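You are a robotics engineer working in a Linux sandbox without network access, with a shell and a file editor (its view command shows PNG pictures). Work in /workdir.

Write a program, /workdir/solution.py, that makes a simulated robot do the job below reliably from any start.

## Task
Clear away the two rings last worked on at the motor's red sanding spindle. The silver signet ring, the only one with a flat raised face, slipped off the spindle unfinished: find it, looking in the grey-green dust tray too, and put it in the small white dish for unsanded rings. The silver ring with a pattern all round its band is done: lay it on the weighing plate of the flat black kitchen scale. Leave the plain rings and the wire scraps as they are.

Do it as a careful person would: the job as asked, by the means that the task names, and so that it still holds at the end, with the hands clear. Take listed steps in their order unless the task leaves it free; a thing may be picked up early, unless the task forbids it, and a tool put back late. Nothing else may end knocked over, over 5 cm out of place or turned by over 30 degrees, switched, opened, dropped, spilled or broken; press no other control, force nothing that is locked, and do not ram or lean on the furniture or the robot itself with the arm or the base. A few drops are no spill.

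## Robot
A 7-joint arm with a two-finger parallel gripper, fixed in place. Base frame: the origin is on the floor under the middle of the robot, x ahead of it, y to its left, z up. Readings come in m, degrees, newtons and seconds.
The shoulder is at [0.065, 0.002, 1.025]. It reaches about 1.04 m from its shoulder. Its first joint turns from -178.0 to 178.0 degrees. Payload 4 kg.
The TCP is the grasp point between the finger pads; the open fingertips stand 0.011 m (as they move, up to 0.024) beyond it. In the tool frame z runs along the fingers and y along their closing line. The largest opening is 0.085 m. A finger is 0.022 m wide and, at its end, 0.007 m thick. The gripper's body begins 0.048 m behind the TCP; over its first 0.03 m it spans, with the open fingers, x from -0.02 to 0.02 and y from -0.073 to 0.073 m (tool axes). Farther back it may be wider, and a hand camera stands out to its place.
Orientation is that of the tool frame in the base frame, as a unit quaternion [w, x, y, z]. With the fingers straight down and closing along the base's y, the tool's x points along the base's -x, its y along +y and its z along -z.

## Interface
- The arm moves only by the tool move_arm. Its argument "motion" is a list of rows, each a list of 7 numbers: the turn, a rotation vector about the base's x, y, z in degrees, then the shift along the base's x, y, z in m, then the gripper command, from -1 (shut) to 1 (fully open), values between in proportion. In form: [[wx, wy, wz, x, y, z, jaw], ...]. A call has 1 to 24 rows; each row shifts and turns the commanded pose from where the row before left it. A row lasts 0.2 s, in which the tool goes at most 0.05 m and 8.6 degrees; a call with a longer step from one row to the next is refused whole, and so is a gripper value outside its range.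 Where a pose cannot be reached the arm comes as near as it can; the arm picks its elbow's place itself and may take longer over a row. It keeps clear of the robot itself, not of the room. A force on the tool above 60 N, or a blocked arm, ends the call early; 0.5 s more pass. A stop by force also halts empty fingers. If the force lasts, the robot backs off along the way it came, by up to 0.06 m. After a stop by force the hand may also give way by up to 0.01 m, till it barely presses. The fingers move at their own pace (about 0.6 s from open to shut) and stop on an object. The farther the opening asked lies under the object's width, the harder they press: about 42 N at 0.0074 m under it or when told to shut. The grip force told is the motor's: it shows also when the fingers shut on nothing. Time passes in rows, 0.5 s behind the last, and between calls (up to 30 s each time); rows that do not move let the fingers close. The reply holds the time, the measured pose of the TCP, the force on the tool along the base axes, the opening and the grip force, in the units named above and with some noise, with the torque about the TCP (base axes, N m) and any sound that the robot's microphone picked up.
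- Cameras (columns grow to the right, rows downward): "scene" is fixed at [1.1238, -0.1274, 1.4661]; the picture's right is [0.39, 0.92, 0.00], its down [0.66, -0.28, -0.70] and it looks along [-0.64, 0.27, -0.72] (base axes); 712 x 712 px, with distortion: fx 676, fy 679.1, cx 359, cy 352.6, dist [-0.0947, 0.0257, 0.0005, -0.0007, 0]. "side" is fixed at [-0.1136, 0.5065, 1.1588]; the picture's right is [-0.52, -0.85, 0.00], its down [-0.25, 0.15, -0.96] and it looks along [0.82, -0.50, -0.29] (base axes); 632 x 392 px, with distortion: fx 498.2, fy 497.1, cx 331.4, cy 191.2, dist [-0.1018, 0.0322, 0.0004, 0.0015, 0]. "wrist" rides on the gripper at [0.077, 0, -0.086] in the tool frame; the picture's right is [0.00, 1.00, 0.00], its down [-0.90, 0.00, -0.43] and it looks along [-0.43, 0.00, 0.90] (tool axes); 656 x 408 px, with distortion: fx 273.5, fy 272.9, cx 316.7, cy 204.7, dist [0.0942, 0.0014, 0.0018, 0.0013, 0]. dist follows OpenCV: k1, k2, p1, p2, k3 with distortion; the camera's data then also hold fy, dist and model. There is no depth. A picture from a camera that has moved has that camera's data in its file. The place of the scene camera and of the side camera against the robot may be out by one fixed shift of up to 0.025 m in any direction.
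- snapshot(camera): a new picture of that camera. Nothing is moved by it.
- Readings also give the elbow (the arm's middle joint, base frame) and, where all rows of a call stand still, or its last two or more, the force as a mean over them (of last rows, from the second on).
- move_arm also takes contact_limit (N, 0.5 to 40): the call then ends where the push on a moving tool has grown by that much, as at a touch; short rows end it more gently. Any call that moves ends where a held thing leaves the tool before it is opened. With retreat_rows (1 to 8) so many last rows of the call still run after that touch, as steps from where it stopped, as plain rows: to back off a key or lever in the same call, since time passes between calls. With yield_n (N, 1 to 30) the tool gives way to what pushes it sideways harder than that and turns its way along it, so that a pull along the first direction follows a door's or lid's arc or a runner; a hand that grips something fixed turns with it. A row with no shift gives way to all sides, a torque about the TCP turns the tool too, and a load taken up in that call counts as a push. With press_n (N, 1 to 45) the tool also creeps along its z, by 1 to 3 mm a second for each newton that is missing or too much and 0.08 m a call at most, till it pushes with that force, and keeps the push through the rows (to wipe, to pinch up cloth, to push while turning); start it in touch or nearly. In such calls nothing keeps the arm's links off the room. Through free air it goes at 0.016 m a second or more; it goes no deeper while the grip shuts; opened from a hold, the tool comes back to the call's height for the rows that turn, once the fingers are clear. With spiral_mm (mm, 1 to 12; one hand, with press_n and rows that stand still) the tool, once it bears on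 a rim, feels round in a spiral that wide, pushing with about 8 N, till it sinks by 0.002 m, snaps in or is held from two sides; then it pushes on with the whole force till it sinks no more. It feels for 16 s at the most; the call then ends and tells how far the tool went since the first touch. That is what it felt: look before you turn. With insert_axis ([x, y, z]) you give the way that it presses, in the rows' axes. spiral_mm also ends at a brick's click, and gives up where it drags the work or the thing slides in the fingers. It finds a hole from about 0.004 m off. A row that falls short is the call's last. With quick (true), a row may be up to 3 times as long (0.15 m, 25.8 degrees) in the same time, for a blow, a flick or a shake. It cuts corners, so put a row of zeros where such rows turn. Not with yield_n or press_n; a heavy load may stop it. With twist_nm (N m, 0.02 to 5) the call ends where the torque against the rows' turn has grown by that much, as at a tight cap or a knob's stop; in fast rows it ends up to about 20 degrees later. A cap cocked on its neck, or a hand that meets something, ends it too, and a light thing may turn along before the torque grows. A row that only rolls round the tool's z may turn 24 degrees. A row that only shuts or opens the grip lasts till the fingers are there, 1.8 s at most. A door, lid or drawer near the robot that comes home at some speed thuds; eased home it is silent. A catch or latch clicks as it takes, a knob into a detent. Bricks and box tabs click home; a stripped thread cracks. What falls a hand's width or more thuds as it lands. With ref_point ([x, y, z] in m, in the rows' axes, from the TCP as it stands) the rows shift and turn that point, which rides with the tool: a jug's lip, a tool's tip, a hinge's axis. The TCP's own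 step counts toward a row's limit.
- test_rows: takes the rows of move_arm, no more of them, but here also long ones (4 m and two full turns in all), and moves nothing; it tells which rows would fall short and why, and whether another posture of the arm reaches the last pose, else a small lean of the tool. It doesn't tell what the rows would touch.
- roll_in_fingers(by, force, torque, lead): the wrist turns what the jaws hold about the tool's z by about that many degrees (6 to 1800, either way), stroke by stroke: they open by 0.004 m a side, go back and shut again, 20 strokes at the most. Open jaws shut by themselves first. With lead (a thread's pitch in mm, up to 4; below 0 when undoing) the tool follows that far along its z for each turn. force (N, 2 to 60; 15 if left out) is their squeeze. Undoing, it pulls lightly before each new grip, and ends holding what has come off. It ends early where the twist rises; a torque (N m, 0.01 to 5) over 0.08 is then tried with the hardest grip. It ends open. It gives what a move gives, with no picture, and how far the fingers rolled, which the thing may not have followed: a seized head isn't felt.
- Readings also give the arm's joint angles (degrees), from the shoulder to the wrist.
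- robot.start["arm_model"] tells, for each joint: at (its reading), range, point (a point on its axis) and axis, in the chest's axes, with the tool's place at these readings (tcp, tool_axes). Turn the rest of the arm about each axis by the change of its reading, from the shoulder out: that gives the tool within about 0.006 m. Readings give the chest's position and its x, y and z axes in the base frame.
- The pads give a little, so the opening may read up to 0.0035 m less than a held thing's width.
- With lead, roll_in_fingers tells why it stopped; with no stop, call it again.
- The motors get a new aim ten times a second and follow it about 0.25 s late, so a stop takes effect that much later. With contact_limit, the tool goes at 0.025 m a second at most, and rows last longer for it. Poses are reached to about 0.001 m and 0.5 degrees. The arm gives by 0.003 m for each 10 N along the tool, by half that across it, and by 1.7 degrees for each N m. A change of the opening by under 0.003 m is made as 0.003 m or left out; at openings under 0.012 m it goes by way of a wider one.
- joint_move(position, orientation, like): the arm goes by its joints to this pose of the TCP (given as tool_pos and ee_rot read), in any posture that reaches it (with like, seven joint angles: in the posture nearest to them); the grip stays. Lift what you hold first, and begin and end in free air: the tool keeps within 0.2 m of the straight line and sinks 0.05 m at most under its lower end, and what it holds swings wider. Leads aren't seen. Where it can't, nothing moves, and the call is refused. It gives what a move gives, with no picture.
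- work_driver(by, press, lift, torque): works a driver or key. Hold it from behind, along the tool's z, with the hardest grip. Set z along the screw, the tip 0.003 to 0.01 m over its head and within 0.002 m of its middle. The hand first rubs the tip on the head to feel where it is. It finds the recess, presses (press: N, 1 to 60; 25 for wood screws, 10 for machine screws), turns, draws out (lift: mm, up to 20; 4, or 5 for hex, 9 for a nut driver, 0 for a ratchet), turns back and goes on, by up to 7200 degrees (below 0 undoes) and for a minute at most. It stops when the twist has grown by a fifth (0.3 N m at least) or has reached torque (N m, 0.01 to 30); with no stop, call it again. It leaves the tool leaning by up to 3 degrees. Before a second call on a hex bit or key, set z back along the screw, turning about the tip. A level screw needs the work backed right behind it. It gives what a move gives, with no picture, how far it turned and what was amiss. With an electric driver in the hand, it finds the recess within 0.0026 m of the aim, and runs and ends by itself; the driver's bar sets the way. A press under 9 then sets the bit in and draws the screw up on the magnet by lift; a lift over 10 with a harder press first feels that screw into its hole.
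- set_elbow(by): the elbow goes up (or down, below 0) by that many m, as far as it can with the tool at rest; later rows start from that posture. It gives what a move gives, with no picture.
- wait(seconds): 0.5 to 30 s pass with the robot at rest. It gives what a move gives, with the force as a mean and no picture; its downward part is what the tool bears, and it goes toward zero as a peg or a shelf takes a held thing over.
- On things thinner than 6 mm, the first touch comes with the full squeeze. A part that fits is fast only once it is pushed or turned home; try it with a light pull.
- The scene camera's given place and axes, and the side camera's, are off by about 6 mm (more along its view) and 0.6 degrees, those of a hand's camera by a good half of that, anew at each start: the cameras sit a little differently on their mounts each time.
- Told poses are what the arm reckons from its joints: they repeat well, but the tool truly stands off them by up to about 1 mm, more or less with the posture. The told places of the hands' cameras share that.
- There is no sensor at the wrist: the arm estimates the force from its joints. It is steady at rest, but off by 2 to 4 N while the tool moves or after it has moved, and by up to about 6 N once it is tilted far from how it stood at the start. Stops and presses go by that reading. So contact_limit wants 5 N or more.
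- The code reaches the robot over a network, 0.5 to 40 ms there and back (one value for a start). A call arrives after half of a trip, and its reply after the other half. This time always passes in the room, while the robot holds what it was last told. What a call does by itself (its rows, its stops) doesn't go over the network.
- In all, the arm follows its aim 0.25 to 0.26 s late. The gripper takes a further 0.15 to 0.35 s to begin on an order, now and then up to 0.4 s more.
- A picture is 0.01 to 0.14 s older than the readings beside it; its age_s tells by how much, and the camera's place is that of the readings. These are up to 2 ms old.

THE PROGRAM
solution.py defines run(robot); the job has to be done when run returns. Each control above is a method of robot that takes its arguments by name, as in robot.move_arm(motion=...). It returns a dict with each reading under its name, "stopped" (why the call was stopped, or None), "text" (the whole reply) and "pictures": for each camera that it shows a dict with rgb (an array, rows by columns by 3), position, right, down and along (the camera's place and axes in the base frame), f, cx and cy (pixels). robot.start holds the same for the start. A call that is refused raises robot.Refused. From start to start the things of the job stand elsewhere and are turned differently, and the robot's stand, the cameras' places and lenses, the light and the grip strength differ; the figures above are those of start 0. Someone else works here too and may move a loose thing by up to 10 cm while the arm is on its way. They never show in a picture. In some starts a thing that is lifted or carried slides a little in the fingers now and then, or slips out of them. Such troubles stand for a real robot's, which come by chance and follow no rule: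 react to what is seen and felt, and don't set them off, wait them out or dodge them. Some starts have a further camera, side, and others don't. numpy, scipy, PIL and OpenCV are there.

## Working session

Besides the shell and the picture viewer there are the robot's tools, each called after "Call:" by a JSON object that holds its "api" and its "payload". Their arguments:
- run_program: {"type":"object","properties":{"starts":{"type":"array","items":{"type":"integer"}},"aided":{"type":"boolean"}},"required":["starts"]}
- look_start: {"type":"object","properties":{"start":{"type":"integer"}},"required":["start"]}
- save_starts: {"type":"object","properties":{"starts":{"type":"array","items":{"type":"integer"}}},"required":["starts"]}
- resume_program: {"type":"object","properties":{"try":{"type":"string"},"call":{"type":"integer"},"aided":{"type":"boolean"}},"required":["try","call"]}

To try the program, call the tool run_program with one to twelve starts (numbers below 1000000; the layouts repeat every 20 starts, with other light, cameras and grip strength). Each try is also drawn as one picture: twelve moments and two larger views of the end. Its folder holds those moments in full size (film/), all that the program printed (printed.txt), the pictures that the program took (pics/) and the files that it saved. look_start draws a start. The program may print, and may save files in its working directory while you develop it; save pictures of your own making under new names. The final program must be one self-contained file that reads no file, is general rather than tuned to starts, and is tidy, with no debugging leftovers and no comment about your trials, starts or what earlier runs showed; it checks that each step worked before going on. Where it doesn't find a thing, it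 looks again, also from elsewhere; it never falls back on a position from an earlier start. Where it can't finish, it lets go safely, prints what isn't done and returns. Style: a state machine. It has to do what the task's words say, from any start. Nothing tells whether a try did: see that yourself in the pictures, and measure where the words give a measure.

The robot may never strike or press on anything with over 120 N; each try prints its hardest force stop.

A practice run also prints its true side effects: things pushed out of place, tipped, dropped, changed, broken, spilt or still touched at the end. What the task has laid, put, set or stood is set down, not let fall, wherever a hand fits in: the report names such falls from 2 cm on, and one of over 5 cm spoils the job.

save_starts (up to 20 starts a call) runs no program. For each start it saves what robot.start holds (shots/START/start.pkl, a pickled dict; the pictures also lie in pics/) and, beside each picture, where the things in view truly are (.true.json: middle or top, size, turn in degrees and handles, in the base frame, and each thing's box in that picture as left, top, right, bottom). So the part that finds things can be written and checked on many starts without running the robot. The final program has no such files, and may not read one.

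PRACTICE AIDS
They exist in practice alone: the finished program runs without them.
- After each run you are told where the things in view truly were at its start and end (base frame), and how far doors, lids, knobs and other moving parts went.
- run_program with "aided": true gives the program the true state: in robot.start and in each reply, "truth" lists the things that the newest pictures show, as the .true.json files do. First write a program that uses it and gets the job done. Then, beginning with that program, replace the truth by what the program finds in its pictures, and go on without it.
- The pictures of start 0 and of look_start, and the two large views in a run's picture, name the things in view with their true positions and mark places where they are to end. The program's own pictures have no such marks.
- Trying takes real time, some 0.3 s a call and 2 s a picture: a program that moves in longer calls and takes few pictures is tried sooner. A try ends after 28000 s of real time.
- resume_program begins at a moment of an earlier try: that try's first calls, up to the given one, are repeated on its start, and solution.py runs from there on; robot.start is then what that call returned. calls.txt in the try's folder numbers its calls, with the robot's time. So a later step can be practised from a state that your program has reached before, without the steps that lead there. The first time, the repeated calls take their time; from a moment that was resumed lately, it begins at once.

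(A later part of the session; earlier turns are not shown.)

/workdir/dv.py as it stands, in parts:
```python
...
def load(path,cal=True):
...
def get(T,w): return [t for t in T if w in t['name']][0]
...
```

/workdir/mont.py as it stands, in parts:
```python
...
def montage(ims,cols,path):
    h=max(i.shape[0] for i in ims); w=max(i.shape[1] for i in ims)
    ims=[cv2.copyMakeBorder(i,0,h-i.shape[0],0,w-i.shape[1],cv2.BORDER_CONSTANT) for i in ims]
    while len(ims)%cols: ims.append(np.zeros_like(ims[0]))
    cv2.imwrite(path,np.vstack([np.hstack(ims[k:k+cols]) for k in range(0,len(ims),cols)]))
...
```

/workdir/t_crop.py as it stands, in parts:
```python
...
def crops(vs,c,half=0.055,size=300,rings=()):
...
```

```bash
cd /workdir && cat src/g_job.py src/z_dev.py src/z_inject.py
```

```text
# ---------------------------------------------------------------- the job

class State(Enum):
    READY = auto()
    SURVEY = auto()
    TAKE_STOCK = auto()
    NEXT_RING = auto()
    CHECK_GOAL = auto()
    SEARCH = auto()
    EXAMINE = auto()
    GRASP = auto()
    CARRY = auto()
    FIND_GOAL = auto()
    SET_DOWN = auto()
    RECOVER = auto()
    GIVE_UP = auto()
    LEAVE = auto()
    END = auto()


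@dataclass
class Errand:
    """One ring that has to go to one place."""
    name: str
    doubt: Callable
    goal: Kind
    must_lie_flat: bool
    done: bool = False
    handled: bool = False
    fell: bool = False
    given_up: bool = False
    troubles: int = 0
    laid_at: np.ndarray = None
    squares: list = None
    other_rings: list = field(default_factory=list)

    def is_met_by(self, ring, box):
        return box.beds(ring.middle) and (ring.lies_flat or not self.must_lie_flat)


# Rounds of pictures over the work area: x, y, height above the chest, yaw, pitch.
SURVEYS = (((0.56, -0.12, 0.08, -10, 10), (0.56, 0.08, 0.03, -80, 15), (0.64, 0.10, 0.07, 0, 25),
            (0.48, 0.22, 0.05, -20, 5), (0.52, 0.22, 0.03, 80, 20), (0.56, 0.36, 0.06, 0, 20),
            (0.44, 0.44, 0.07, 10, 15)),
           ((0.30, 0.55, 0.10, 60, 20), (0.58, 0.40, 0.08, 35, 35), (0.70, 0.05, 0.08, 5, 35),
            (0.58, -0.35, 0.08, -30, 30), (0.35, -0.45, 0.10, -50, 20), (0.42, -0.10, 0.10, -70, 5),
            (0.42, 0.15, 0.10, 70, 5)))
MOST_TROUBLES = 10
MOST_STEPS = 300
SURE, LIKELY = 3.0, 4.5


class Job:
    """The state machine; each state is a method that gives the next state."""

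    def __init__(self, robot):
        self.robot = robot
        self.arm = Arm(robot)
        self.camera = Camera(self.arm)
        self.bench = Bench(self.arm.chest[2] - 0.3)
        self.planner = Planner(self.arm, self.camera, self.bench)
        signet = Errand("signet ring", signet_doubt, WHITE_DISH, must_lie_flat=False)
        patterned = Errand("patterned ring", patterned_doubt, SCALE, must_lie_flat=True)
        self.errands = (signet, patterned)
        self.agenda = [signet, patterned, signet]  # the first goal is checked once more at the end
        self.errand = None
        self.target = self.held = self.taken_from = self.landing = None
        self.check_at_hover = True

    def run(self):
        state = State.READY
        for step in range(MOST_STEPS):
            try:
                state = getattr(self, state.name.lower())()
            except (Trouble, self.robot.Refused) as trouble:
                print(f"{state.name.lower()}: {trouble}")
                state = self.after_trouble(state)
            if state is State.END:
                break
            if step == MOST_STEPS - 10:
                self.agenda, state = [], State.GIVE_UP
        for errand in self.errands:
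            print(f"{'done' if errand.done else 'NOT done'}: the {errand.name} to the {errand.goal.name}")

    def after_trouble(self, state):
        if state is State.LEAVE:
            return State.END
        if state is State.GIVE_UP:
            return State.NEXT_RING
        if self.errand is None:
            return State.LEAVE
        self.errand.troubles += 1
        return State.RECOVER if self.errand.troubles < MOST_TROUBLES else State.GIVE_UP

    # ------------------------------------------------------------ shared moves

    @property
    def holding(self):
        return self.held is not None and self.arm.width > 0.006

    def travel(self, goal, opening=None):
        """Goes to a pose in free air; an empty hand takes the opening once it has room for that."""
        opening = self.arm.opening if opening is None else opening
        widths = {self.arm.width} if self.holding else {self.arm.opening, opening}
        path = self.planner.path(goal, widths, self.holding)
        if opening != self.arm.opening:
            self.arm.move(path[:1])
            self.arm.grip(opening)
        self.arm.move(path, pace=0.03 if self.holding else 0.045)

    def draw_back(self):
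        self.arm.move([self.planner.way_out(self.arm.pose, self.arm.width, self.holding)], pace=0.015)

    def pictures_from(self, poses):
        views = []
        for pose in poses:
            with suppress(FellShort):
                self.travel(pose, None if self.holding else FULLY_OPEN)
            views.append(self.camera.shoot())
        return views

    def look(self, point, look):
        """Looks at a square from several sides; gives the rings in it and the kinds of thing that it found."""
        opening = self.arm.width if self.holding else FULLY_OPEN
        target = self.bench.under(point)
        target[2] = self.bench.floor(point) + 0.008
        offset = (0, 22, -22)[sum(errand.troubles for errand in self.errands) % 3]  # after a trouble, look from elsewhere
        views = self.pictures_from(self.planner.viewpoints(target, look, offset, opening))
        if len(views) < 2:
            return [], []
        if len(self.camera.views) < 20:
            self.bench.level = self.camera.calibrate(views, self.bench.level)
            self.bench.spindle = fit_spindle(self.camera.views, self.bench.white, self.bench.spindle)
        near = [kind for kind, box in self.bench.boxes.items() if apart(box.middle, point) < 0.2]
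        kinds = self.bench.note_boxes(views, near, point, 0.2)
        return self.bench.note_rings(views, point, look.half), kinds

    def search_plan(self, centre):
        """The squares to search, from a centre outward; each round of them is then repeated at a slant."""
        centre = self.bench.under(centre)
        spots = [centre + 0.17 * np.array([i, j, 0]) for i in range(-2, 3) for j in range(-2, 3)]
        motor = self.bench.spindle.obstacles()
        spots = sorted((spot for spot in spots if 0.3 < apart(spot, self.arm.chest) < 0.95
                        and apart(motor[motor[:, 3] > 0.03, :3], spot).min() > 0.04), key=lambda spot: apart(spot, centre))
        return [(spot, look) for group in (spots[:1], spots[1:9], spots[9:]) for look in (WIDE, ASLANT) for spot in group]

    def candidates(self, rings, close, limit):
        """The rings that may be the wanted one, the likeliest first."""
        rings = [ring for ring in rings if self.errand.doubt(ring, close) < limit
                 and all(norm(ring.middle - other) > 0.004 for other in self.errand.other_rings)]
        return sorted(rings, key=lambda ring: self.errand.doubt(ring, close))

    def lower_until_touch(self, pose):
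        """Feels down to a little beyond a pose; gives how far above it the touch came, or None."""
        if (self.arm.try_move([pose.shifted(0.008 * UP)], contact_limit=6)
                and self.arm.try_move([pose.shifted(-0.013 * UP)], pace=0.002, contact_limit=6)):
            return None
        if not self.holding:
            raise Trouble("the ring slipped out")
        return self.arm.pose.at[2] - pose.at[2] if self.arm.reading["stopped"] else None

    def let_go(self):
        ring = Ring(self.arm.pose.at + self.arm.pose.axes @ self.held.middle + self.held.band / 2 * UP, UP,
                    self.held.radius, self.held.band, lies_flat=True)
        self.held = None
        self.arm.grip(max(self.arm.width, 0.024) + 0.01)
        self.draw_back()
        return ring

    # ------------------------------------------------------------ states

    def ready(self):
        self.arm.opening = FULLY_OPEN
        self.arm.move([self.arm.pose.shifted(max(0, self.arm.chest[2] + 0.09 - self.arm.pose.at[2]) * UP)])
        self.arm.swing_to(self.survey_poses(SURVEYS[0])[0])
        return State.SURVEY

    def survey_poses(self, entries):
        return [Pose.pitched([x, y, self.arm.chest[2] + z], yaw, pitch) for x, y, z, yaw, pitch in entries]

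    def survey(self):
        """Finds the bench, the spindle, the tray, the dishes, the scale and the mop from high up."""
        bench, views, missing = self.bench, [], KINDS
        for entries, half in zip(SURVEYS, (0.45, 0.7)):
            poses = self.survey_poses(entries)
            views += self.pictures_from(poses)
            centre = np.mean([pose.at for pose in poses], axis=0) + 0.08 * heading(0)
            if bench.spindle is None:
                try:
                    bench.level, bench.white = self.camera.calibrate(views[-len(poses):], bench.level), white_of(views)
                except Trouble as trouble:
                    print(f"survey: {trouble}")
                    continue
                spindle = find_spindle(views, bench.white, bench.under(centre), half)
                bench.spindle = spindle if spindle.score > 0.35 else None
            found = bench.note_boxes(views, missing, centre, half)
            missing = [kind for kind in missing if kind not in found]
            if bench.spindle and set(missing) <= {BLUE_DISH, MOP}:
                break
        if bench.spindle is None or TRAY not in bench.boxes:
            raise Trouble("the spindle or its tray was not found")
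        return State.CHECK_GOAL if self.errand else State.TAKE_STOCK

    def take_stock(self):
        """Notes the rings round the spindle's tip and in the dust tray; each search starts from one of these."""
        spindle = self.bench.spindle
        for errand, centre in zip(self.errands, (self.bench.boxes[TRAY].middle, spindle.tip - 0.05 * spindle.axis)):
            errand.squares = self.search_plan(centre)
            self.look(centre, WIDE)
        return State.NEXT_RING

    def next_ring(self):
        self.agenda = [errand for errand in self.agenda if not errand.given_up]
        if not self.agenda:
            return State.LEAVE
        self.errand = self.agenda.pop(0)
        self.planner.failed = []
        return State.CHECK_GOAL

    def check_goal(self):
        """Looks at the goal: for a free spot before the ring is fetched, and for the ring afterwards."""
        errand = self.errand
        if errand.goal not in self.bench.boxes:
            raise Trouble(f"the {errand.goal.name} was not found")
        centre = self.bench.boxes[errand.goal].bed_middle
        rings, kinds = self.look(centre, CLOSE)
        if errand.goal not in kinds:
            del self.bench.boxes[errand.goal]
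            return State.CHECK_GOAL
        box = self.bench.boxes[errand.goal]
        if apart(box.bed_middle, centre) > 0.02:
            return State.CHECK_GOAL
        if errand.handled:
            laid = [ring for ring in self.candidates(rings, True, 2 * SURE)
                    if errand.laid_at is not None and apart(ring.middle, errand.laid_at) < 0.012]
            errand.done = any(errand.is_met_by(ring, box) for ring in laid + self.candidates(rings, True, SURE))
            if errand.done:
                return State.NEXT_RING
            errand.squares = self.search_plan(centre if errand.laid_at is None else errand.laid_at)
            errand.laid_at = None
            raise Trouble(f"the {errand.name} does not lie at its goal as it should")
        return State.SEARCH

    def search(self):
        """Picks a known ring that is worth a close look, or else searches the next square."""
        suspects = self.candidates(self.bench.rings, False, LIKELY)
        squares = self.errand.squares
        if suspects and (self.errand.doubt(suspects[0], False) < SURE or not squares or squares[0][1] is ASLANT):
            self.target = suspects[0]
            return State.EXAMINE
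        if not squares:
            print(f"search: the {self.errand.name} was not found")
            return State.GIVE_UP
        self.bench.rings_may_stand = True
        self.look(*squares.pop(0))
        return State.SEARCH

    def examine(self):
        """Looks closely at the suspect and its neighbours, to be sure which ring it is."""
        errand, centre = self.errand, self.target.middle
        rings, _ = self.look(centre, CLOSE)
        matches = self.candidates(rings, True, LIKELY if errand.handled else SURE)
        if not matches:
            errand.other_rings += [centre] + [ring.middle for ring in rings if apart(ring.middle, centre) < 0.01]
            if not self.target.on_edge and all(apart(ring.middle, centre) > 0.01 for ring in rings):
                errand.squares = self.search_plan(centre)
            return State.SEARCH
        self.target = matches[0]
        moved = apart(self.target.middle, centre)
        self.check_at_hover |= moved > 0.003
        if moved > 0.025:
            return State.EXAMINE
        box = self.bench.boxes.get(errand.goal)
        if errand.handled and not errand.fell and box and errand.is_met_by(self.target, box):
            errand.laid_at = self.target.middle
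            return State.CHECK_GOAL
        return State.GRASP

    def grasp(self):
        arm, ring = self.arm, self.target
        self.errand.fell = False
        pose, opening = self.planner.grasp(ring)
        hover = pose.backed(0.04)
        self.planner.failed.append(pose)
        self.travel(self.planner.way_out(hover, opening, False), opening)
        arm.move([hover], contact_limit=8)
        if self.check_at_hover and not ring.on_edge:
            shift = shift_of(self.camera.shoot(), ring)
            if shift is None or norm(shift) > 0.003:
                self.planner.failed.pop()
                self.check_at_hover = False
                raise Trouble(f"the {self.errand.name} does not show where it was")
            pose, ring = pose.shifted(shift / 2), replace(ring, rim=ring.rim + shift / 2)
        self.check_at_hover = True
        if not arm.try_move([pose.backed(0.015), pose], pace=0.004, contact_limit=8):
            if norm(arm.pose.at - pose.at) > 0.003:
                raise Trouble("the fingers met something on the way down")
            arm.move([arm.pose.backed(0.002)])
        arm.grip(0.0)
        bore = ring.bore @ arm.pose.axes
        by_ends = abs(bore[1]) > 0.5
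        if abs(arm.width - (ring.band if by_ends else 2 * LARGE_RADIUS)) > 0.0055:
            arm.grip(opening)
            raise Trouble("the fingers did not close on the ring")
        self.planner.failed.pop()
        self.bench.rings.remove(self.target)
        self.errand.other_rings = [other.middle for other in self.bench.rings]
        self.errand.handled, self.errand.laid_at, self.taken_from = True, None, arm.pose
        bore = unit(bore * ([0, 1, 0] if by_ends else [1, 0, 1]))
        middle = (ring.middle - arm.pose.at) @ arm.pose.axes * [1, 0, 1]
        self.held = Ring(middle + ring.band / 2 * bore, bore, ring.radius, ring.band)
        self.draw_back()
        return State.CARRY

    def carry(self):
        """Takes the ring, low over the bench, to just above its goal, and makes sure that the goal is still there."""
        box = self.bench.boxes[self.errand.goal]
        self.landing = self.planner.landing(self.held, box)
        self.planner.failed.append(self.landing)
        self.travel(self.planner.way_out(self.landing.backed(0.03), 0.034, True))
        self.planner.failed.pop()
        if not self.holding:
            raise Trouble("the ring slipped out")
        seen = fit_box([self.camera.shoot()], self.bench.white, box, least_seen=0.25)
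        if self.check_at_hover and (seen.score < 0.25 or apart(seen.middle, box.middle) > 0.008):
            self.check_at_hover = False
            raise Trouble(f"the {box.kind.name} does not show where it was")
        self.check_at_hover = True
        return State.SET_DOWN

    def find_goal(self):
        """With the ring in the hand, finds the goal anew, and what lies in it."""
        goal = self.errand.goal
        for look in (CLOSE, CLOSE, WIDE, CLOSE):
            centre = self.bench.boxes[goal].bed_middle
            if goal in self.look(centre, look)[1] and apart(self.bench.boxes[goal].bed_middle, centre) < 0.02:
                return State.CARRY
        raise Trouble(f"the {goal.name} was not found")

    def set_down(self):
        early = self.lower_until_touch(self.landing)
        if early is None or early > 0.007 + 0.002 * len(self.planner.failed):
            self.planner.failed.append(self.landing)
            raise Trouble(f"the floor of the {self.errand.goal.name} was not felt where it should be")
        ring = self.let_go()
        self.errand.laid_at = ring.middle
        self.bench.rings.append(ring)
        return State.CHECK_GOAL

    def recover(self):
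        """Gets the hand into free air and takes the errand up where it stands."""
        stop, self.bench.rings_may_stand = self.arm.pose, True
        self.draw_back()
        if self.holding:
            return State.FIND_GOAL
        if self.held is not None:
            place, self.held = stop.at + stop.axes @ self.held.middle, None
            self.errand.fell = place[2] - self.bench.floor(place) > 0.045
            self.errand.squares = [(place, CLOSE), *self.search_plan(place)]
        if self.errand.goal not in self.bench.boxes:
            return State.SURVEY
        return State.SEARCH

    def give_up(self):
        """Ends an errand that cannot be done; a ring in the hand goes back to where it was taken."""
        self.errand.given_up = True
        self.draw_back()
        if self.holding:
            self.travel(self.planner.way_out(self.taken_from, 0.034, True))
            self.lower_until_touch(self.taken_from)
            self.bench.rings.append(self.let_go())
        self.held = None
        return State.NEXT_RING

    def leave(self):
        """Leaves the hand empty and well above the bench."""
        if self.holding:
            self.arm.try_move([self.arm.pose.shifted((self.bench.level + 0.015 - self.arm.pose.at[2]) * UP)],
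                              contact_limit=6)
            self.let_go()
        self.travel(self.survey_poses(SURVEYS[0])[3], FULLY_OPEN)
        return State.END


def run(robot):
    Job(robot).run()


import pickle, time as _t
_LOG=[]; _J=[None]; _TAG=['']
def _note(*a):
    with open('notes.txt','a') as f: print(*a,file=f)
def _r(r): return 'sc%.2f %s r%.2f b%.1f t%.0f p%.0f %s sd%.1f pd%.1f'%(r.score,np.round(r.middle,4),r.radius*1e3,r.band*1e3,tilt_of(r.axis),r.pattern*1e3,'flat' if r.lies_flat else 'EDGE' if r.on_edge else 'STEEP',signet_doubt(r,True),patterned_doubt(r,True))
def _wrap(cls,name,after=None,before=None):
    f=getattr(cls,name) if cls else globals()[name]
    def g(*a,**k):
        if before: before(*a,**k)
        o=f(*a,**k)
        if after: after(o,*a,**k)
        return o
    setattr(cls,name,g) if cls else globals().__setitem__(name,g)
for _s in State:
    if _s is not State.END:
        def _b(self,_n=_s.name):
            _TAG[0]='%s%d'%(_n,len(_LOG)); _note('==',_n,self.errand and self.errand.name,'t',self.arm.reading['time_s'],'cpu %.0f'%_t.process_time(),'pic',len(_LOG))
        _wrap(Job,_s.name.lower(),before=_b)
_wrap(Bench,'note_rings',lambda o,s,v,c,h:[_note('  rings at',np.round(c,3),h,len(v),'level %.4f'%s.level)]+[_note('    ',_r(r)) for r in o])
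_wrap(None,'find_box',lambda o,*a:_note('  box',o.kind.name,'%.2f'%o.score,np.round(o.middle,3),round(o.yaw)))
_wrap(None,'fit_box',lambda o,*a,**k:k and _note('  hoverbox %.2f'%o.score,np.round(o.middle,3)))
_wrap(None,'shift_of',lambda o,*a:_note('  shift',o if o is None else np.round(o*1e3,1)))
_wrap(Planner,'best_of',lambda o,s,op,ob,h:_note('  plan',np.round(o[0].at,4),'yaw %.0f pitch %.0f'%(o[0].yaw,o[0].lean@heading(o[0].yaw-90)),o[1],'gap %.1f'%(1e3*clearance(o[0],o[1],ob,h))))
_wrap(Arm,'try_move',lambda o,s,w,**k:(not o or k.get('contact_limit') or s.opening==0) and _note('  move',o,k,s.reading['tool_pos'],s.reading['stopped'],'w',s.width,s.reading['contact_force'],s.reading['joint angles'] if not o else ''))
_wrap(Job,'lower_until_touch',lambda o,*a:_note('  early',o))
class _Robot:
    def __init__(s,r): s._r=r
    def __getattr__(s,n): return getattr(s._r,n)
    def snapshot(s,**k):
        r=s._r.snapshot(**k); _LOG.append(dict(tag=_TAG[0],pic=r['pictures']['wrist'],truth=r.get('truth'),state={k:v for k,v in _J[0].arm.reading.items() if k not in('pictures','truth')})); return r
def run(robot):
    _J[0]=j=Job(_Robot(robot))
    try: j.run()
    finally:
        pickle.dump(_LOG,open('log.pkl','wb')); np.save('cal.npy',np.r_[j.camera.error,j.bench.level,j.camera.mount])

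import os, re, copy
_N=int((re.findall(r'start(\d+)',os.getcwd()) or [0])[-1]); _SC=_N//1000%100; _rng=np.random.default_rng(_N)
_SLIP={0:('s',0.0),1:('s',0.45),2:('s',1.0),3:('p',0.0),4:('p',0.5),5:('p',0.8),12:('s',0.25),13:('p',0.2),14:('s',0.85),15:('p',0.65),40:('s',-1),41:('p',-1)}
_MOVE={6:('s',(-0.05,0.03)),7:('p',(-0.04,-0.09)),10:('s',(0.135,0.0)),11:('p',(0.03,0.09)),16:('s',(0.055,-0.025)),17:('p',(-0.06,0.03))}
_EDGE={21:('s',(0.01,0.0)),22:('s',(-0.04,0.025)),23:('s',(0.03,-0.15)),24:('s','goal'),25:('p',(0.0,0.0)),26:('p',(0.03,-0.13)),27:('p','goal'),28:('s',(0.04,-0.035)),29:('p',(0.09,-0.19)),30:('s',(0.058,0.0)),31:('p',(0.0,0.0)),32:('s',(0.0,-0.04))}
_BELIEF={8:('s',(-0.06,0.06)),9:('p',(0.03,0.08)),18:('s',(0.015,0.01))}
_used=[]
_carry,_grasp=Job.carry,Job.grasp
def _due(j,table):
    if _SC in table and table[_SC][0]==j.errand.name[0] and not _used:
        _used.append(1); return table[_SC][1]
def _put(j,spot,tilt):
    spot=j.bench.under(spot); spot[2]=j.bench.floor(spot); held=j.held; want=_rng.uniform(-100,100); options=[]
    for st in j.planner.stances(spot):
        bore=st.axes@held.bore; pose=st.shifted(held.foot(bore)*UP-st.axes@held.middle); pose=pose.shifted(max(0,spot[2]-underside(pose,0))*UP)
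        options.append((0.5*abs(tilt-tilt_of(bore))+0.02*abs(pose.yaw-bearing(spot)-want),pose,0.034))
    land=j.planner.best_of(options,j.bench.obstacles(),True)[0]
    j.travel(j.planner.way_out(land.backed(0.03),0.034,True)); j.lower_until_touch(land); return j.let_go().middle
def carry(j):
    f=_due(j,_SLIP)
    if f is not None:
        if f<0: f=_rng.uniform(0,1)
        goal=j.planner.way_out(j.planner.landing(j.held,j.bench.boxes[j.errand.goal]).backed(0.03),0.034,True)
        line=[j.arm.pose]
        for w in j.planner.path(goal,{j.arm.width},True): line+=line[-1].steps_to(w,0.01,3)
        k=int(f*(len(line)-1))
        j.arm.move(line[2:k:3]+[line[k]]); j.arm.opening=0.04
        j.arm.try_move([line[min(k+6,len(line)-1)]],pace=0.02); j.arm.opening=0.0; j.arm.try_move([j.arm.pose]*3)
        _note('  INJECT slip at',np.round(line[k].at,3)); raise Trouble('injected slip')
    d=_due(j,_BELIEF)
    if d is not None:
        box=j.bench.boxes[j.errand.goal]; d=np.r_[d,0]
        for r in j.bench.rings:
            if box.covers(r.rim): r.rim=r.rim+d
        box.middle=box.middle+d; _note('  INJECT belief')
    return _carry(j)
def grasp(j):
    d=_due(j,_MOVE)
    if d is not None:
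        back,rings,others=j.arm.pose,list(j.bench.rings),list(j.errand.other_rings)
        _grasp(j); c=_put(j,j.target.middle+np.r_[d,0],0)
        _note('  INJECT moved to',np.round(c,3)); j.travel(back,FULLY_OPEN)
        j.bench.rings,j.errand.other_rings,j.errand.handled=rings,others,False
    d=_due(j,_EDGE)
    if d is not None:
        pen=j.planner.penalty; j.planner.penalty=lambda p:pen(p)-0.5*(p.lean@heading(p.yaw-90))
        try: _grasp(j)
        finally: j.planner.__dict__.pop('penalty')
        held=j.held
        c=_put(j,j.bench.boxes[j.errand.goal].bed_middle if d=='goal' else j.target.middle+np.r_[d,0],90)
        if _SC>=30:
            pen=j.planner.penalty; tg=[]
            j.planner.penalty=lambda p:pen(p)+(100*(abs(p.axes[:,1]@j.target.bore)<0.5) if j.held is None and j.target.on_edge and len(_used)==1 else _used.append(1) or 0 if j.held is not None else 0)
        j.arm.grip(0.0); j.held=held; _note('  INJECT on edge at',np.round(c,3)); raise Trouble('injected slip, on edge')
    return _grasp(j)
Job.carry,Job.grasp=carry,grasp
```

```bash
cd /workdir && cat runs/021_start116012/notes.txt | cut -c1-220 | head -150; cat runs/021_start116012/printed.txt | head -30; ls runs/021_start116012
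```

```text
== READY None t 0.0 cpu 0 pic 0
== SURVEY None t 7.4 cpu 0 pic 0
  box white dish 0.94 [0.7   0.029 0.763] 166
  box blue dish 0.84 [ 0.661 -0.116  0.763] 85
  box kitchen scale 0.66 [ 0.44  -0.11   0.763] 356
  box dust tray 0.59 [0.477 0.38  0.763] 2
  box polishing mop 0.79 [0.584 0.243 0.763] 1
== TAKE_STOCK None t 24.9 cpu 11 pic 7
  box dust tray 0.57 [0.478 0.38  0.762] 2
  box polishing mop 0.86 [0.581 0.245 0.762] 11
  rings at [0.477 0.38  0.763] 0.12 4 level 0.7625
     sc0.95 [0.4886 0.37   0.7712] r11.21 b11.5 t11 p7 flat sd1.1 pd5.0
  box dust tray 0.64 [0.476 0.38  0.763] 3
  box polishing mop 0.84 [0.583 0.243 0.763] 154
  rings at [0.41  0.262 0.848] 0.12 4 level 0.7626
     sc0.88 [0.419  0.2497 0.7698] r11.37 b14.3 t3 p28 flat sd6.4 pd2.2
     sc0.80 [0.488  0.3693 0.7718] r11.15 b12.3 t12 p6 flat sd1.8 pd5.1
     sc0.76 [0.4525 0.2456 0.7669] r9.96 b8.5 t2 p12 flat sd13.0 pd12.2
     sc0.76 [0.3516 0.3413 0.7665] r9.81 b7.7 t4 p16 flat sd13.4 pd13.6
     sc0.74 [0.4314 0.1862 0.7675] r10.88 b9.8 t1 p8 flat sd8.2 pd6.0
     sc0.61 [0.4055 0.1965 0.7678] r10.83 b10.3 t9 p17 flat sd4.3 pd6.2
     sc0.45 [0.4053 0.208  0.775 ] r11.08 b12.0 t49 p11 STEEP sd3.8 pd5.6
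== NEXT_RING None t 65.0 cpu 26 pic 15
== CHECK_GOAL signet ring t 65.0 cpu 26 pic 15
  box white dish 0.92 [0.701 0.029 0.763] 166
  box blue dish 0.64 [ 0.665 -0.113  0.763] 85
  rings at [0.7   0.029 0.766] 0.07 4 level 0.7626
     sc0.85 [0.7275 0.0065 0.7705] r11.05 b9.8 t2 p5 flat sd7.2 pd5.5
     sc0.69 [0.6639 0.0205 0.7697] r10.43 b8.2 t2 p5 flat sd10.3 pd9.7
== SEARCH signet ring t 85.2 cpu 33 pic 19
== EXAMINE signet ring t 85.2 cpu 33 pic 19
  box dust tray 0.65 [0.478 0.38  0.762] 3
  box polishing mop 0.67 [0.582 0.246 0.762] 125
  rings at [0.488 0.369 0.772] 0.07 4 level 0.7625
     sc0.98 [0.4886 0.3701 0.7711] r11.39 b11.4 t11 p6 flat sd0.1 pd5.2
== GRASP signet ring t 105.5 cpu 39 pic 23
  plan [0.4886 0.3701 0.7928] yaw 27 pitch 0 0.036 gap 10.0
  move True {'contact_limit': 8} [0.4882, 0.3707, 0.8337] None w 0.0364 [-0.7, -0.3, 0.2] 
  shift [-0.2 -0.2  0. ]
  move True {'pace': 0.004, 'contact_limit': 8} [0.4888, 0.3701, 0.7925] None w 0.0364 [-0.9, -1.3, 1.5] 
  move True {} [0.4888, 0.3701, 0.7925] None w 0.0244 [-0.8, -1.3, 1.5] 
  move True {'pace': 0.015} [0.4877, 0.3699, 0.8276] None w 0.0244 [-2.1, -0.1, -1.4] 
  plan [0.5375 0.3482 0.7949] yaw -28 pitch 20 0.034 gap -0.5
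  move True {'pace': 0.03} [0.5273, 0.3541, 0.8318] None w 0.0244 [-2.6, -1.4, -0.7] 
  move True {'contact_limit': 6} [0.5367, 0.3475, 0.8025] None w 0.0244 [-1.4, -0.8, 1.8] 
  move False {'pace': 0.002, 'contact_limit': 6} [0.538, 0.3489, 0.7915] stopped in row 9: the force on the tool changed by as much as was asked; the commanded pose now lies on the row's line, as far along as the tool go
  early -0.0033746967467709332
  INJECT moved to [0.544 0.346 0.771]
== GRASP signet ring t 140.2 cpu 40 pic 24
  plan [0.4886 0.3701 0.7928] yaw 27 pitch 0 0.036 gap 10.0
  move True {'contact_limit': 8} [0.4885, 0.3704, 0.8328] None w 0.0364 [0.3, -1.4, -0.6] 
  shift None
== RECOVER signet ring t 147.2 cpu 40 pic 25
== SEARCH signet ring t 148.1 cpu 40 pic 25
== EXAMINE signet ring t 148.1 cpu 40 pic 25
  box dust tray 0.61 [0.475 0.384 0.762] 3
  box polishing mop 0.71 [0.582 0.246 0.762] 57
  rings at [0.489 0.37  0.771] 0.07 4 level 0.7625
     sc1.00 [0.5441 0.3467 0.7711] r11.23 b11.2 t15 p4 flat sd1.0 pd6.7
== EXAMINE signet ring t 161.8 cpu 45 pic 29
  box dust tray 0.65 [0.477 0.384 0.762] 2
  box polishing mop 0.69 [0.583 0.246 0.762] 46
  rings at [0.544 0.347 0.771] 0.07 4 level 0.7625
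     sc0.98 [0.5441 0.3467 0.7713] r11.24 b11.7 t14 p5 flat sd0.9 pd6.1
== GRASP signet ring t 176.2 cpu 50 pic 33
  plan [0.5368 0.3522 0.7943] yaw -37 pitch 10 0.032 gap 0.5
  move True {'contact_limit': 8} [0.5314, 0.357, 0.8335] None w 0.0324 [-0.9, -0.4, -0.2] 
  shift [0.1 0.2 0. ]
  move True {'pace': 0.004, 'contact_limit': 8} [0.5373, 0.352, 0.7944] None w 0.0324 [-1.1, -0.4, 2.1] 
  move True {} [0.5378, 0.3536, 0.7992] None w 0.0 [-1.4, -0.2, 4.3] 
== RECOVER signet ring t 193.4 cpu 50 pic 34
== SEARCH signet ring t 194.6 cpu 50 pic 34
== EXAMINE signet ring t 194.6 cpu 50 pic 34
  box dust tray 0.66 [0.472 0.383 0.762] 1
  box polishing mop 0.70 [0.584 0.244 0.762] 69
  rings at [0.544 0.347 0.771] 0.07 4 level 0.7625
     sc0.84 [0.5515 0.3569 0.7713] r11.18 b11.7 t12 p13 flat sd1.3 pd5.1
== GRASP signet ring t 207.9 cpu 55 pic 38
  plan [0.5424 0.3565 0.7943] yaw 3 pitch 10 0.036 gap 0.4
  move True {'contact_limit': 8} [0.5351, 0.3566, 0.8327] None w 0.0364 [-1.9, 0.0, 1.1] 
  shift [-0.4 -0.   0. ]
  move True {'pace': 0.004, 'contact_limit': 8} [0.5431, 0.3567, 0.7946] None w 0.0364 [-1.5, 0.1, 2.0] 
  move True {} [0.542, 0.3578, 0.7987] None w 0.0029 [-3.4, -0.2, 4.4] 
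== RECOVER signet ring t 227.4 cpu 55 pic 39
== SEARCH signet ring t 228.5 cpu 55 pic 39
== EXAMINE signet ring t 228.5 cpu 55 pic 39
  box dust tray 0.62 [0.47  0.388 0.762] 7
  box polishing mop 0.78 [0.589 0.246 0.762] 1
  rings at [0.552 0.357 0.771] 0.07 4 level 0.7625
     sc0.94 [0.549  0.3761 0.7712] r11.27 b11.5 t13 p7 flat sd0.6 pd5.7
== GRASP signet ring t 242.5 cpu 60 pic 43
  plan [0.5399 0.3754 0.7943] yaw 4 pitch 10 0.036 gap 1.1
  move True {'contact_limit': 8} [0.5332, 0.3756, 0.834] None w 0.036 [-1.0, -0.5, 0.8] 
  shift [-0.4  0.4  0. ]
  move True {'pace': 0.004, 'contact_limit': 8} [0.5398, 0.3756, 0.7934] None w 0.036 [-1.8, -1.0, 1.0] 
  move True {} [0.5398, 0.3757, 0.7935] None w 0.0237 [-1.8, -1.0, 1.1] 
  move True {'pace': 0.015} [0.5337, 0.3757, 0.828] None w 0.0237 [-1.1, -0.3, -1.0] 
== CARRY signet ring t 260.9 cpu 60 pic 44
  plan [0.6918 0.0337 0.7935] yaw 8 pitch 10 0.034 gap 4.9
  move True {'pace': 0.03} [0.6862, 0.0325, 0.8277] None w 0.0237 [-1.5, -1.0, 0.0] 
  hoverbox 0.90 [0.701 0.029 0.763]
== SET_DOWN signet ring t 265.1 cpu 61 pic 45
  move True {'contact_limit': 6} [0.6916, 0.0332, 0.8013] None w 0.0237 [-2.2, -1.0, 1.0] 
  move False {'pace': 0.002, 'contact_limit': 6} [0.6918, 0.0331, 0.7933] stopped in row 9: the force on the tool changed by as much as was asked; the commanded pose now lies on the row's line, as far along as the tool g
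  early -0.00023772181661285696
== CHECK_GOAL signet ring t 271.8 cpu 61 pic 45
  box white dish 0.91 [0.701 0.029 0.762] 166
  box blue dish 0.65 [ 0.665 -0.113  0.762] 85
  rings at [0.701 0.029 0.766] 0.07 4 level 0.7625
     sc0.83 [0.7275 0.0065 0.7704] r11.06 b9.9 t2 p5 flat sd7.0 pd5.4
     sc0.70 [0.6641 0.0205 0.7697] r10.35 b8.4 t2 p5 flat sd10.7 pd10.0
     sc0.48 [0.7017 0.0354 0.7709] r11.47 b10.8 t10 p4 flat sd1.0 pd5.1
== NEXT_RING signet ring t 285.9 cpu 65 pic 49
== CHECK_GOAL patterned ring t 285.9 cpu 65 pic 49
  box kitchen scale 0.65 [ 0.439 -0.111  0.762] 357
  rings at [ 0.458 -0.111  0.781] 0.07 4 level 0.7625
== SEARCH patterned ring t 301.0 cpu 69 pic 53
== EXAMINE patterned ring t 301.0 cpu 69 pic 53
  box dust tray 0.21 [0.469 0.39  0.762] 8
  box polishing mop 0.76 [0.585 0.242 0.762] 166
  rings at [0.419 0.25  0.77 ] 0.07 4 level 0.7625
     sc0.94 [0.424  0.2464 0.7692] r11.45 b13.4 t2 p93 flat sd8.9 pd0.1
     sc0.88 [0.4576 0.2431 0.7664] r9.87 b8.0 t1 p8 flat sd14.2 pd13.2
     sc0.85 [0.437  0.1834 0.7671] r10.91 b9.3 t1 p7 flat sd8.2 pd6.4
     sc0.66 [0.4107 0.1994 0.7675] r10.70 b10.1 t5 p27 flat sd6.9 pd6.4
     sc0.50 [0.4088 0.2093 0.7734] r11.06 b12.0 t60 p18 STEEP sd3.6 pd5.1
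== GRASP patterned ring t 315.8 cpu 73 pic 57
  plan [0.4202 0.2431 0.7898] yaw 40 pitch 0 0.036 gap 6.0
  move True {'contact_limit': 8} [0.4204, 0.2426, 0.8302] None w 0.0364 [-1.4, -0.4, 0.7] 
  shift [0.  0.1 0. ]
  move True {'pace': 0.004, 'contact_limit': 8} [0.4201, 0.2439, 0.7896] None w 0.0364 [0.2, -1.5, 1.9] 
  move True {} [0.4201, 0.2439, 0.7896] None w 0.0237 [0.3, -1.4, 1.9] 
  move True {'pace': 0.015} [0.4203, 0.2438, 0.8305] None w 0.0237 [-0.5, -0.5, -1.7] 
== CARRY patterned ring t 334.3 cpu 74 pic 58
  plan [ 0.4527 -0.1108  0.8068] yaw -14 pitch 0 0.034 gap 48.2
  move True {'pace': 0.03} [0.4527, -0.1116, 0.8358] None w 0.0237 [-1.2, -1.7, 0.2] 
  hoverbox 0.80 [ 0.438 -0.113  0.762]
== SET_DOWN patterned ring t 337.9 cpu 74 pic 59
  move True {'contact_limit': 6} [0.4525, -0.1107, 0.8148] None w 0.0237 [-0.6, -2.2, 3.0] 
  move False {'pace': 0.002, 'contact_limit': 6} [0.4526, -0.1106, 0.8072] stopped in row 7: the force on the tool changed by as much as was asked; the commanded pose now lies on the row's line, as far along as the tool 
  early 0.00038957558512386914
== CHECK_GOAL patterned ring t 344.1 cpu 74 pic 59
  box kitchen scale 0.67 [ 0.437 -0.111  0.762] 356
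  rings at [ 0.457 -0.112  0.78 ] 0.07 4 level 0.7625
     sc1.00 [ 0.4572 -0.1116  0.7865] r11.23 b13.6 t1 p94 flat sd9.6 pd0.7
== NEXT_RING patterned ring t 358.8 cpu 78 pic 63
== CHECK_GOAL signet ring t 358.8 cpu 78 pic 63
  box white dish 0.92 [0.701 0.029 0.762] 167
  box blue dish 0.65 [ 0.665 -0.113  0.762] 85
  rings at [0.701 0.029 0.765] 0.07 4 level 0.7625
grasp: the signet ring does not show where it was
grasp: the fingers did not close on the ring
grasp: the fingers did not close on the ring
done: the signet ring to the white dish
done: the patterned ring to the kitchen scale
cal.npy
calls.txt
film
film.png
log.pkl
notes.txt
pics
printed.txt
solution.py
```

```bash
cd /workdir && cat dv.py t_crop.py mont.py summ.py brief.py res.py ed.py
```

```text
import pickle,glob,sys,time,types,os
import numpy as np,cv2
from mont import montage
SRC=[f for f in sorted(glob.glob('/workdir/src/[a-y]_*.py'))]
S=types.ModuleType('S'); sys.modules['S']=S
exec(compile(''.join(open(f).read() for f in SRC),'S','exec'),S.__dict__)
from scipy.spatial.transform import Rotation as Rot
RUNS=sorted(glob.glob('/workdir/runs/00[78]_*'))
def tool(st): return Rot.from_quat(np.roll(st['ee_rot'],-1)).as_matrix()
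def load(path,cal=True):
    L=pickle.load(open(path+'/log.pkl','rb'))
    cam=S.Camera.__new__(S.Camera); l=L[0]
    cam.mount=tool(l['state']).T@(l['pic']['position']-l['state']['tool_pos']); cam.error=np.zeros(6); level=0.76
    if cal and os.path.exists(path+'/cal.npy'):
        x=np.load(path+'/cal.npy'); cam.error=x[:6]; level=x[6]
        if len(x)>7: cam.mount=x[7:]
    V=[]
    for l in L:
        v=S.View(l['pic'],l['state']['tool_pos'],tool(l['state']),l['state']['grip_width'],cam.mount); v.correct(cam.error); v.tag=l['tag']; v.truth=l['truth']; V.append(v)
    cam.views=V
    T={}
    for l in L:
        for t in l['truth'] or []:
            t['c']=np.array(t.get('centre',t.get('top'))); T[t['name'],tuple(np.round(t['c']/0.008)) if 'plain' in t['name'] or 'wire' in t['name'] else 0]=t
    return cam,V,level,list(T.values())
def get(T,w): return [t for t in T if w in t['name']][0]
def get_exact(T,w): return [t for t in T if w==t['name']][0]
from dv import *
def crops(vs,c,half=0.055,size=300,rings=()):
    out=[]
    for v in vs:
        p=v.project(np.array(c)[None])[0]; r=int(half*v.pixels_per_metre(np.array(c)))
        M=np.array([[size/(2*r),0,size/2-p[0]*size/(2*r)],[0,size/(2*r),size/2-p[1]*size/(2*r)]])
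        im=cv2.warpAffine(v.rgb[:,:,::-1],M,(size,size),flags=cv2.INTER_CUBIC)
        for g in rings:
            for q in v.project(g.circle(16)): cv2.circle(im,tuple(np.round(M@np.r_[q,1]).astype(int).tolist()),1,(0,0,255),-1)
        out.append(im)
    return out
if __name__=='__main__':
    ims=[]
    for a in sys.argv[1:]:
        run,tag,w=a.split(':')
        cam,V,level,T=load(glob.glob('runs/*'+run)[-1]); vs=[v for v in V if v.tag==tag]
        c=[t['centre'] for v in vs for t in v.truth if w in t['name'] and 'centre' in t][-1]
        ims+=crops(vs,c,0.04)
    montage(ims,4,'v/m.png')
import sys,pickle,cv2,numpy as np
def montage(ims,cols,path):
    h=max(i.shape[0] for i in ims); w=max(i.shape[1] for i in ims)
    ims=[cv2.copyMakeBorder(i,0,h-i.shape[0],0,w-i.shape[1],cv2.BORDER_CONSTANT) for i in ims]
    while len(ims)%cols: ims.append(np.zeros_like(ims[0]))
    cv2.imwrite(path,np.vstack([np.hstack(ims[k:k+cols]) for k in range(0,len(ims),cols)]))
if __name__=='__main__':
    L=pickle.load(open(sys.argv[1]+'/log.pkl','rb'))
    ims=[l['pic']['rgb'][:,:,::-1].copy() for l in L if l['pic']['rgb'].shape[1]==656]
    montage(ims,3,'v/m.png')
import sys,glob,re
for pat in sys.argv[1:]:
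  for p in sorted(glob.glob('runs/%s*'%pat)):
    N=open(p+'/notes.txt').read().splitlines()
    st=' '.join(l.split()[1][:3]+('' if not l.split()[1].startswith(('CHECK','SET','SEA','SUR')) else '') for l in N if l.startswith('=='))
    print(p[5:],st)
    print('    ',' | '.join(re.sub(r'\[.*\] ','',l.strip()[5:]) for l in N if l.startswith('  plan')),'|',' '.join(l.split(None,1)[1].replace(' ','') for l in N if l.startswith('  shift')),'| early',[round(1e3*float(l.split()[1]),1) if l.split()[1]!='None' else None for l in N if l.startswith('  early')],'hb',[l.split()[1] for l in N if l.startswith('  hoverbox')])
import sys,glob
for p in sorted(glob.glob('runs/%s*'%sys.argv[1])):
    N=open(p+'/notes.txt').read().splitlines()
    print(p[5:],' '.join(l.split()[1][:3] if l.startswith('==') else '<'+l.strip()+'>' for l in N if l.startswith(('==','  INJ'))))
import sys,glob,re
for p in sorted(glob.glob('runs/%s*'%sys.argv[1])):
    print(p[5:], open(p+'/printed.txt').read().replace('\n',' | ')[:600])
def edit(path,*pairs):
    s=open(path).read()
    for a,b in pairs:
        assert a in s,(path,a)
        s=s.replace(a,b)
    open(path,'w').write(s)
```

```bash
cd /workdir && python3 - <<'E'
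import glob,numpy as np,re
L=[]
for p in sorted(glob.glob('runs/*/cal.npy')):
    x=np.load(p); L.append(x[6])
L=np.array(L); print(len(L),np.round(np.percentile(L,[0,5,25,50,75,95,100]),4))
E=[]
for p in sorted(glob.glob('runs/*/notes.txt')):
    for l in open(p):
        if l.startswith('  early') and 'None' not in l: E.append(float(l.split()[1]))
print(len(E),np.round(1e3*np.percentile(E,[0,5,25,50,75,95,100]),1))
E
grep -c "did not close" runs/*/printed.txt | grep -v ":0"; grep -c "met something" runs/*/printed.txt | grep -v ":0"; python3 summ.py 021 | cut -c1-420
```

```text
73 [0.7591 0.7598 0.7607 0.7611 0.7615 0.7622 0.7631]
155 [-6.9 -2.6 -1.  -0.2  0.3  1.6 14.8]
runs/021_start116012/printed.txt:2
runs/015_start119015/printed.txt:10
runs/018_start120007/printed.txt:1
runs/019_start123006/printed.txt:3
runs/020_start123006/printed.txt:1
021_start106001 REA SUR TAK NEX CHE SEA EXA GRA GRA REC SEA EXA EXA GRA CAR SET CHE NEX CHE SEA EXA GRA CAR SET CHE NEX CHE NEX LEA
     yaw 27 pitch 0 0.036 gap 10.3 | yaw 157 pitch 30 0.034 gap 10.1 | yaw 27 pitch 0 0.036 gap 10.3 | yaw -18 pitch -30 0.036 gap 7.5 | yaw 118 pitch -30 0.034 gap 7.7 | yaw 68 pitch 0 0.036 gap 8.1 | yaw -14 pitch 0 0.034 gap 48.9 | [0.1-0.30.] None [-0.4-0.20.] [0.-0.0.] | early [-2.6, 0.6, 0.1] hb ['0.84', '0.77']
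021_start109002 REA SUR TAK NEX CHE SEA EXA GRA CAR SET CHE NEX CHE SEA EXA GRA CAR REC FIN CAR SET CHE NEX CHE NEX LEA
     yaw 26 pitch 0 0.036 gap 11.2 | yaw -19 pitch 0 0.034 gap 5.9 | yaw -56 pitch -20 0.036 gap 8.1 | yaw -54 pitch -20 0.034 gap 51.9 | yaw -93 pitch -20 0.034 gap 56.6 | [0.1-0.10.] [-0.40.30.] | early [-0.7, -2.6] hb ['0.90', '0.20', '0.69']
021_start110005 REA SUR TAK NEX CHE SEA EXA GRA GRA REC SEA EXA SEA EXA SEA SEA SEA SEA EXA SEA SEA SEA EXA GRA CAR SET CHE NEX CHE SEA EXA GRA CAR SET CHE NEX CHE NEX LEA
     yaw 26 pitch 0 0.036 gap 11.1 | yaw -25 pitch 0 0.034 gap 9.1 | yaw 26 pitch 0 0.036 gap 11.1 | yaw 25 pitch 0 0.036 gap 13.1 | yaw -49 pitch 0 0.034 gap 5.5 | yaw -66 pitch 0 0.036 gap 9.7 | yaw -63 pitch 0 0.034 gap 57.3 | [0.4-0.0.] None [0.20.10.] | early [-1.6, 0.4, 0.5] hb ['0.88', '0.64']
021_start111007 REA SUR TAK NEX CHE SEA EXA GRA CAR SET CHE NEX CHE SEA EXA GRA REC FIN CAR SET CHE NEX CHE NEX LEA
     yaw 26 pitch 0 0.036 gap 11.5 | yaw 102 pitch 0 0.034 gap 6.1 | yaw 59 pitch 0 0.036 gap 8.1 | yaw -93 pitch 0 0.034 gap 56.5 | [-0.2-0.30.] [-0.2-0.0.] | early [-0.9, 0.2] hb ['0.88', '0.55']
021_start112008 REA SUR TAK NEX CHE SEA EXA GRA REC SEA SEA EXA GRA CAR SET CHE NEX CHE SEA EXA GRA CAR SET CHE NEX CHE NEX LEA
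     yaw 25 pitch 0 0.036 gap 12.3 | yaw 81 pitch 0 0.034 gap 6.4 | yaw 91 pitch 10 0.036 gap 8.9 | yaw 81 pitch 10 0.034 gap 6.3 | yaw -47 pitch -10 0.036 gap 7.1 | yaw -12 pitch -10 0.034 gap 49.3 | [-0.2-0.50.] [-0.0.10.] [-0.1-0.0.] | early [0.2, -1.0] hb ['0.86', '0.79']
021_start113010 REA SUR TAK NEX CHE SEA EXA GRA CAR SET CHE NEX CHE SEA EXA GRA REC SEA SEA EXA GRA CAR SET CHE NEX CHE NEX LEA
     yaw 29 pitch 0 0.036 gap 9.4 | yaw 20 pitch 10 0.034 gap 4.7 | yaw 58 pitch 0 0.036 gap 9.1 | yaw 54 pitch 0 0.034 gap 56.6 | yaw 64 pitch 0 0.036 gap 7.9 | yaw -16 pitch 0 0.034 gap 48.0 | [0.0.0.] [-0.2-0.10.] [-0.2-0.20.] | early [-0.8, 0.6] hb ['0.95', '0.66']
021_start115016 REA SUR TAK NEX CHE SEA EXA GRA CAR SET CHE NEX CHE SEA EXA GRA REC SEA SEA EXA GRA CAR SET CHE NEX CHE NEX LEA
     yaw 28 pitch 0 0.036 gap 9.4 | yaw -73 pitch 0 0.034 gap 6.7 | yaw 28 pitch 10 0.036 gap 5.9 | yaw -7 pitch 10 0.034 gap 49.5 | yaw 85 pitch 0 0.036 gap 5.9 | yaw 83 pitch 0 0.034 gap 56.0 | [-0.-0.0.] [0.10.30.] [0.20.10.] | early [-0.4, 0.8] hb ['0.75', '0.63']
021_start116012 REA SUR TAK NEX CHE SEA EXA GRA GRA REC SEA EXA EXA GRA REC SEA EXA GRA REC SEA EXA GRA CAR SET CHE NEX CHE SEA EXA GRA CAR SET CHE NEX CHE NEX LEA
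     yaw 27 pitch 0 0.036 gap 10.0 | yaw -28 pitch 20 0.034 gap -0.5 | yaw 27 pitch 0 0.036 gap 10.0 | yaw -37 pitch 10 0.032 gap 0.5 | yaw 3 pitch 10 0.036 gap 0.4 | yaw 4 pitch 10 0.036 gap 1.1 | yaw 8 pitch 10 0.034 gap 4.9 | yaw 40 pitch 0 0.036 gap 6.0 | yaw -14 pitch 0 0.034 gap 48.2 | [-0.2-0.20.] None [0.10.20.] [-0.4-0.0.] [-0.40.40.] [0.0.10.] | early [-3.4, -0.2, 0.4] hb ['0.90', '0.80']
021_start117013 REA SUR TAK NEX CHE SEA EXA GRA CAR SET CHE NEX CHE SEA EXA GRA GRA REC SEA EXA EXA GRA CAR SET CHE NEX CHE NEX LEA
     yaw 27 pitch 0 0.036 gap 10.0 | yaw 88 pitch 0 0.034 gap 6.4 | yaw -49 pitch -10 0.036 gap 7.4 | yaw 28 pitch -10 0.034 gap 8.5 | yaw -49 pitch -10 0.036 gap 7.4 | yaw 38 pitch 0 0.036 gap 16.6 | yaw 36 pitch 0 0.034 gap 52.3 | [-0.1-0.20.] [-0.0.50.] None [-0.0.20.] | early [1.0, -0.1, -2.2] hb ['0.95', '0.53']
021_start118003 REA SUR TAK NEX CHE SEA EXA GRA CAR SET CHE NEX CHE SEA EXA GRA CAR SET CHE NEX CHE NEX LEA
     yaw 29 pitch 0 0.036 gap 8.0 | yaw -61 pitch 10 0.034 gap 6.7 | yaw 60 pitch 0 0.036 gap 8.8 | yaw 57 pitch 0 0.034 gap 56.7 | [-0.2-0.10.] [0.0.10.] | early [-2.2, 0.0] hb ['0.35', '0.45']
```

```bash
cd /workdir && python3 - <<'E'
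from t_crop import *
cam,V,level,T=load('runs/021_start116012')
for v in V:
    if v.truth and v.tag in('EXAMINE29','EXAMINE34','EXAMINE39'):
        print(v.tag,[(t['name'],t.get('centre'),t.get('top'),t.get('size'),t.get('turn')) for t in v.truth if 'tray' in t['name'] or 'signet' in t['name']])
ims=[]
for tag in ('EXAMINE29','EXAMINE34','EXAMINE39'):
    ims+=crops([v for v in V if v.tag==tag],[0.548,0.36,0.77],0.06,330)
montage(ims,4,'v/m.png')
E
```

```text
EXAMINE29 [('large polished silver signet ring', [0.544, 0.347, 0.77], None, [0.024, 0.023, 0.014], None), ('dust tray', [0.476, 0.382, 0.783], None, [0.163, 0.207, 0.045], None)]
EXAMINE29 [('large polished silver signet ring', [0.544, 0.347, 0.77], None, [0.024, 0.023, 0.014], None), ('dust tray', [0.476, 0.382, 0.783], None, [0.163, 0.207, 0.045], None)]
EXAMINE29 [('large polished silver signet ring', [0.544, 0.347, 0.77], None, [0.024, 0.023, 0.014], None), ('dust tray', [0.476, 0.382, 0.783], None, [0.163, 0.207, 0.045], None)]
EXAMINE29 [('large polished silver signet ring', [0.544, 0.347, 0.77], None, [0.024, 0.023, 0.014], None), ('dust tray', [0.476, 0.382, 0.783], None, [0.163, 0.207, 0.045], None)]
EXAMINE34 [('large polished silver signet ring', [0.552, 0.357, 0.77], None, [0.024, 0.023, 0.014], None), ('dust tray', [0.473, 0.386, 0.783], None, [0.163, 0.207, 0.045], None)]
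EXAMINE34 [('large polished silver signet ring', [0.552, 0.357, 0.77], None, [0.024, 0.023, 0.014], None), ('dust tray', [0.473, 0.386, 0.783], None, [0.163, 0.207, 0.045], None)]
EXAMINE34 [('large polished silver signet ring', [0.552, 0.357, 0.77], None, [0.024, 0.023, 0.014], None), ('dust tray', [0.473, 0.386, 0.783], None, [0.163, 0.207, 0.045], None)]
EXAMINE34 [('large polished silver signet ring', [0.552, 0.357, 0.77], None, [0.024, 0.023, 0.014], None), ('dust tray', [0.473, 0.386, 0.783], None, [0.163, 0.207, 0.045], None)]
EXAMINE39 [('large polished silver signet ring', [0.55, 0.376, 0.77], None, [0.024, 0.023, 0.014], None), ('dust tray', [0.472, 0.391, 0.783], None, [0.163, 0.207, 0.045], None)]
EXAMINE39 [('large polished silver signet ring', [0.55, 0.376, 0.77], None, [0.024, 0.023, 0.014], None), ('dust tray', [0.472, 0.391, 0.783], None, [0.163, 0.207, 0.045], None)]
EXAMINE39 [('large polished silver signet ring', [0.55, 0.376, 0.77], None, [0.024, 0.023, 0.014], None), ('dust tray', [0.472, 0.391, 0.783], None, [0.163, 0.207, 0.045], None)]
EXAMINE39 [('large polished silver signet ring', [0.55, 0.376, 0.77], None, [0.024, 0.023, 0.014], None), ('dust tray', [0.472, 0.391, 0.783], None, [0.163, 0.207, 0.045], None)]
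```

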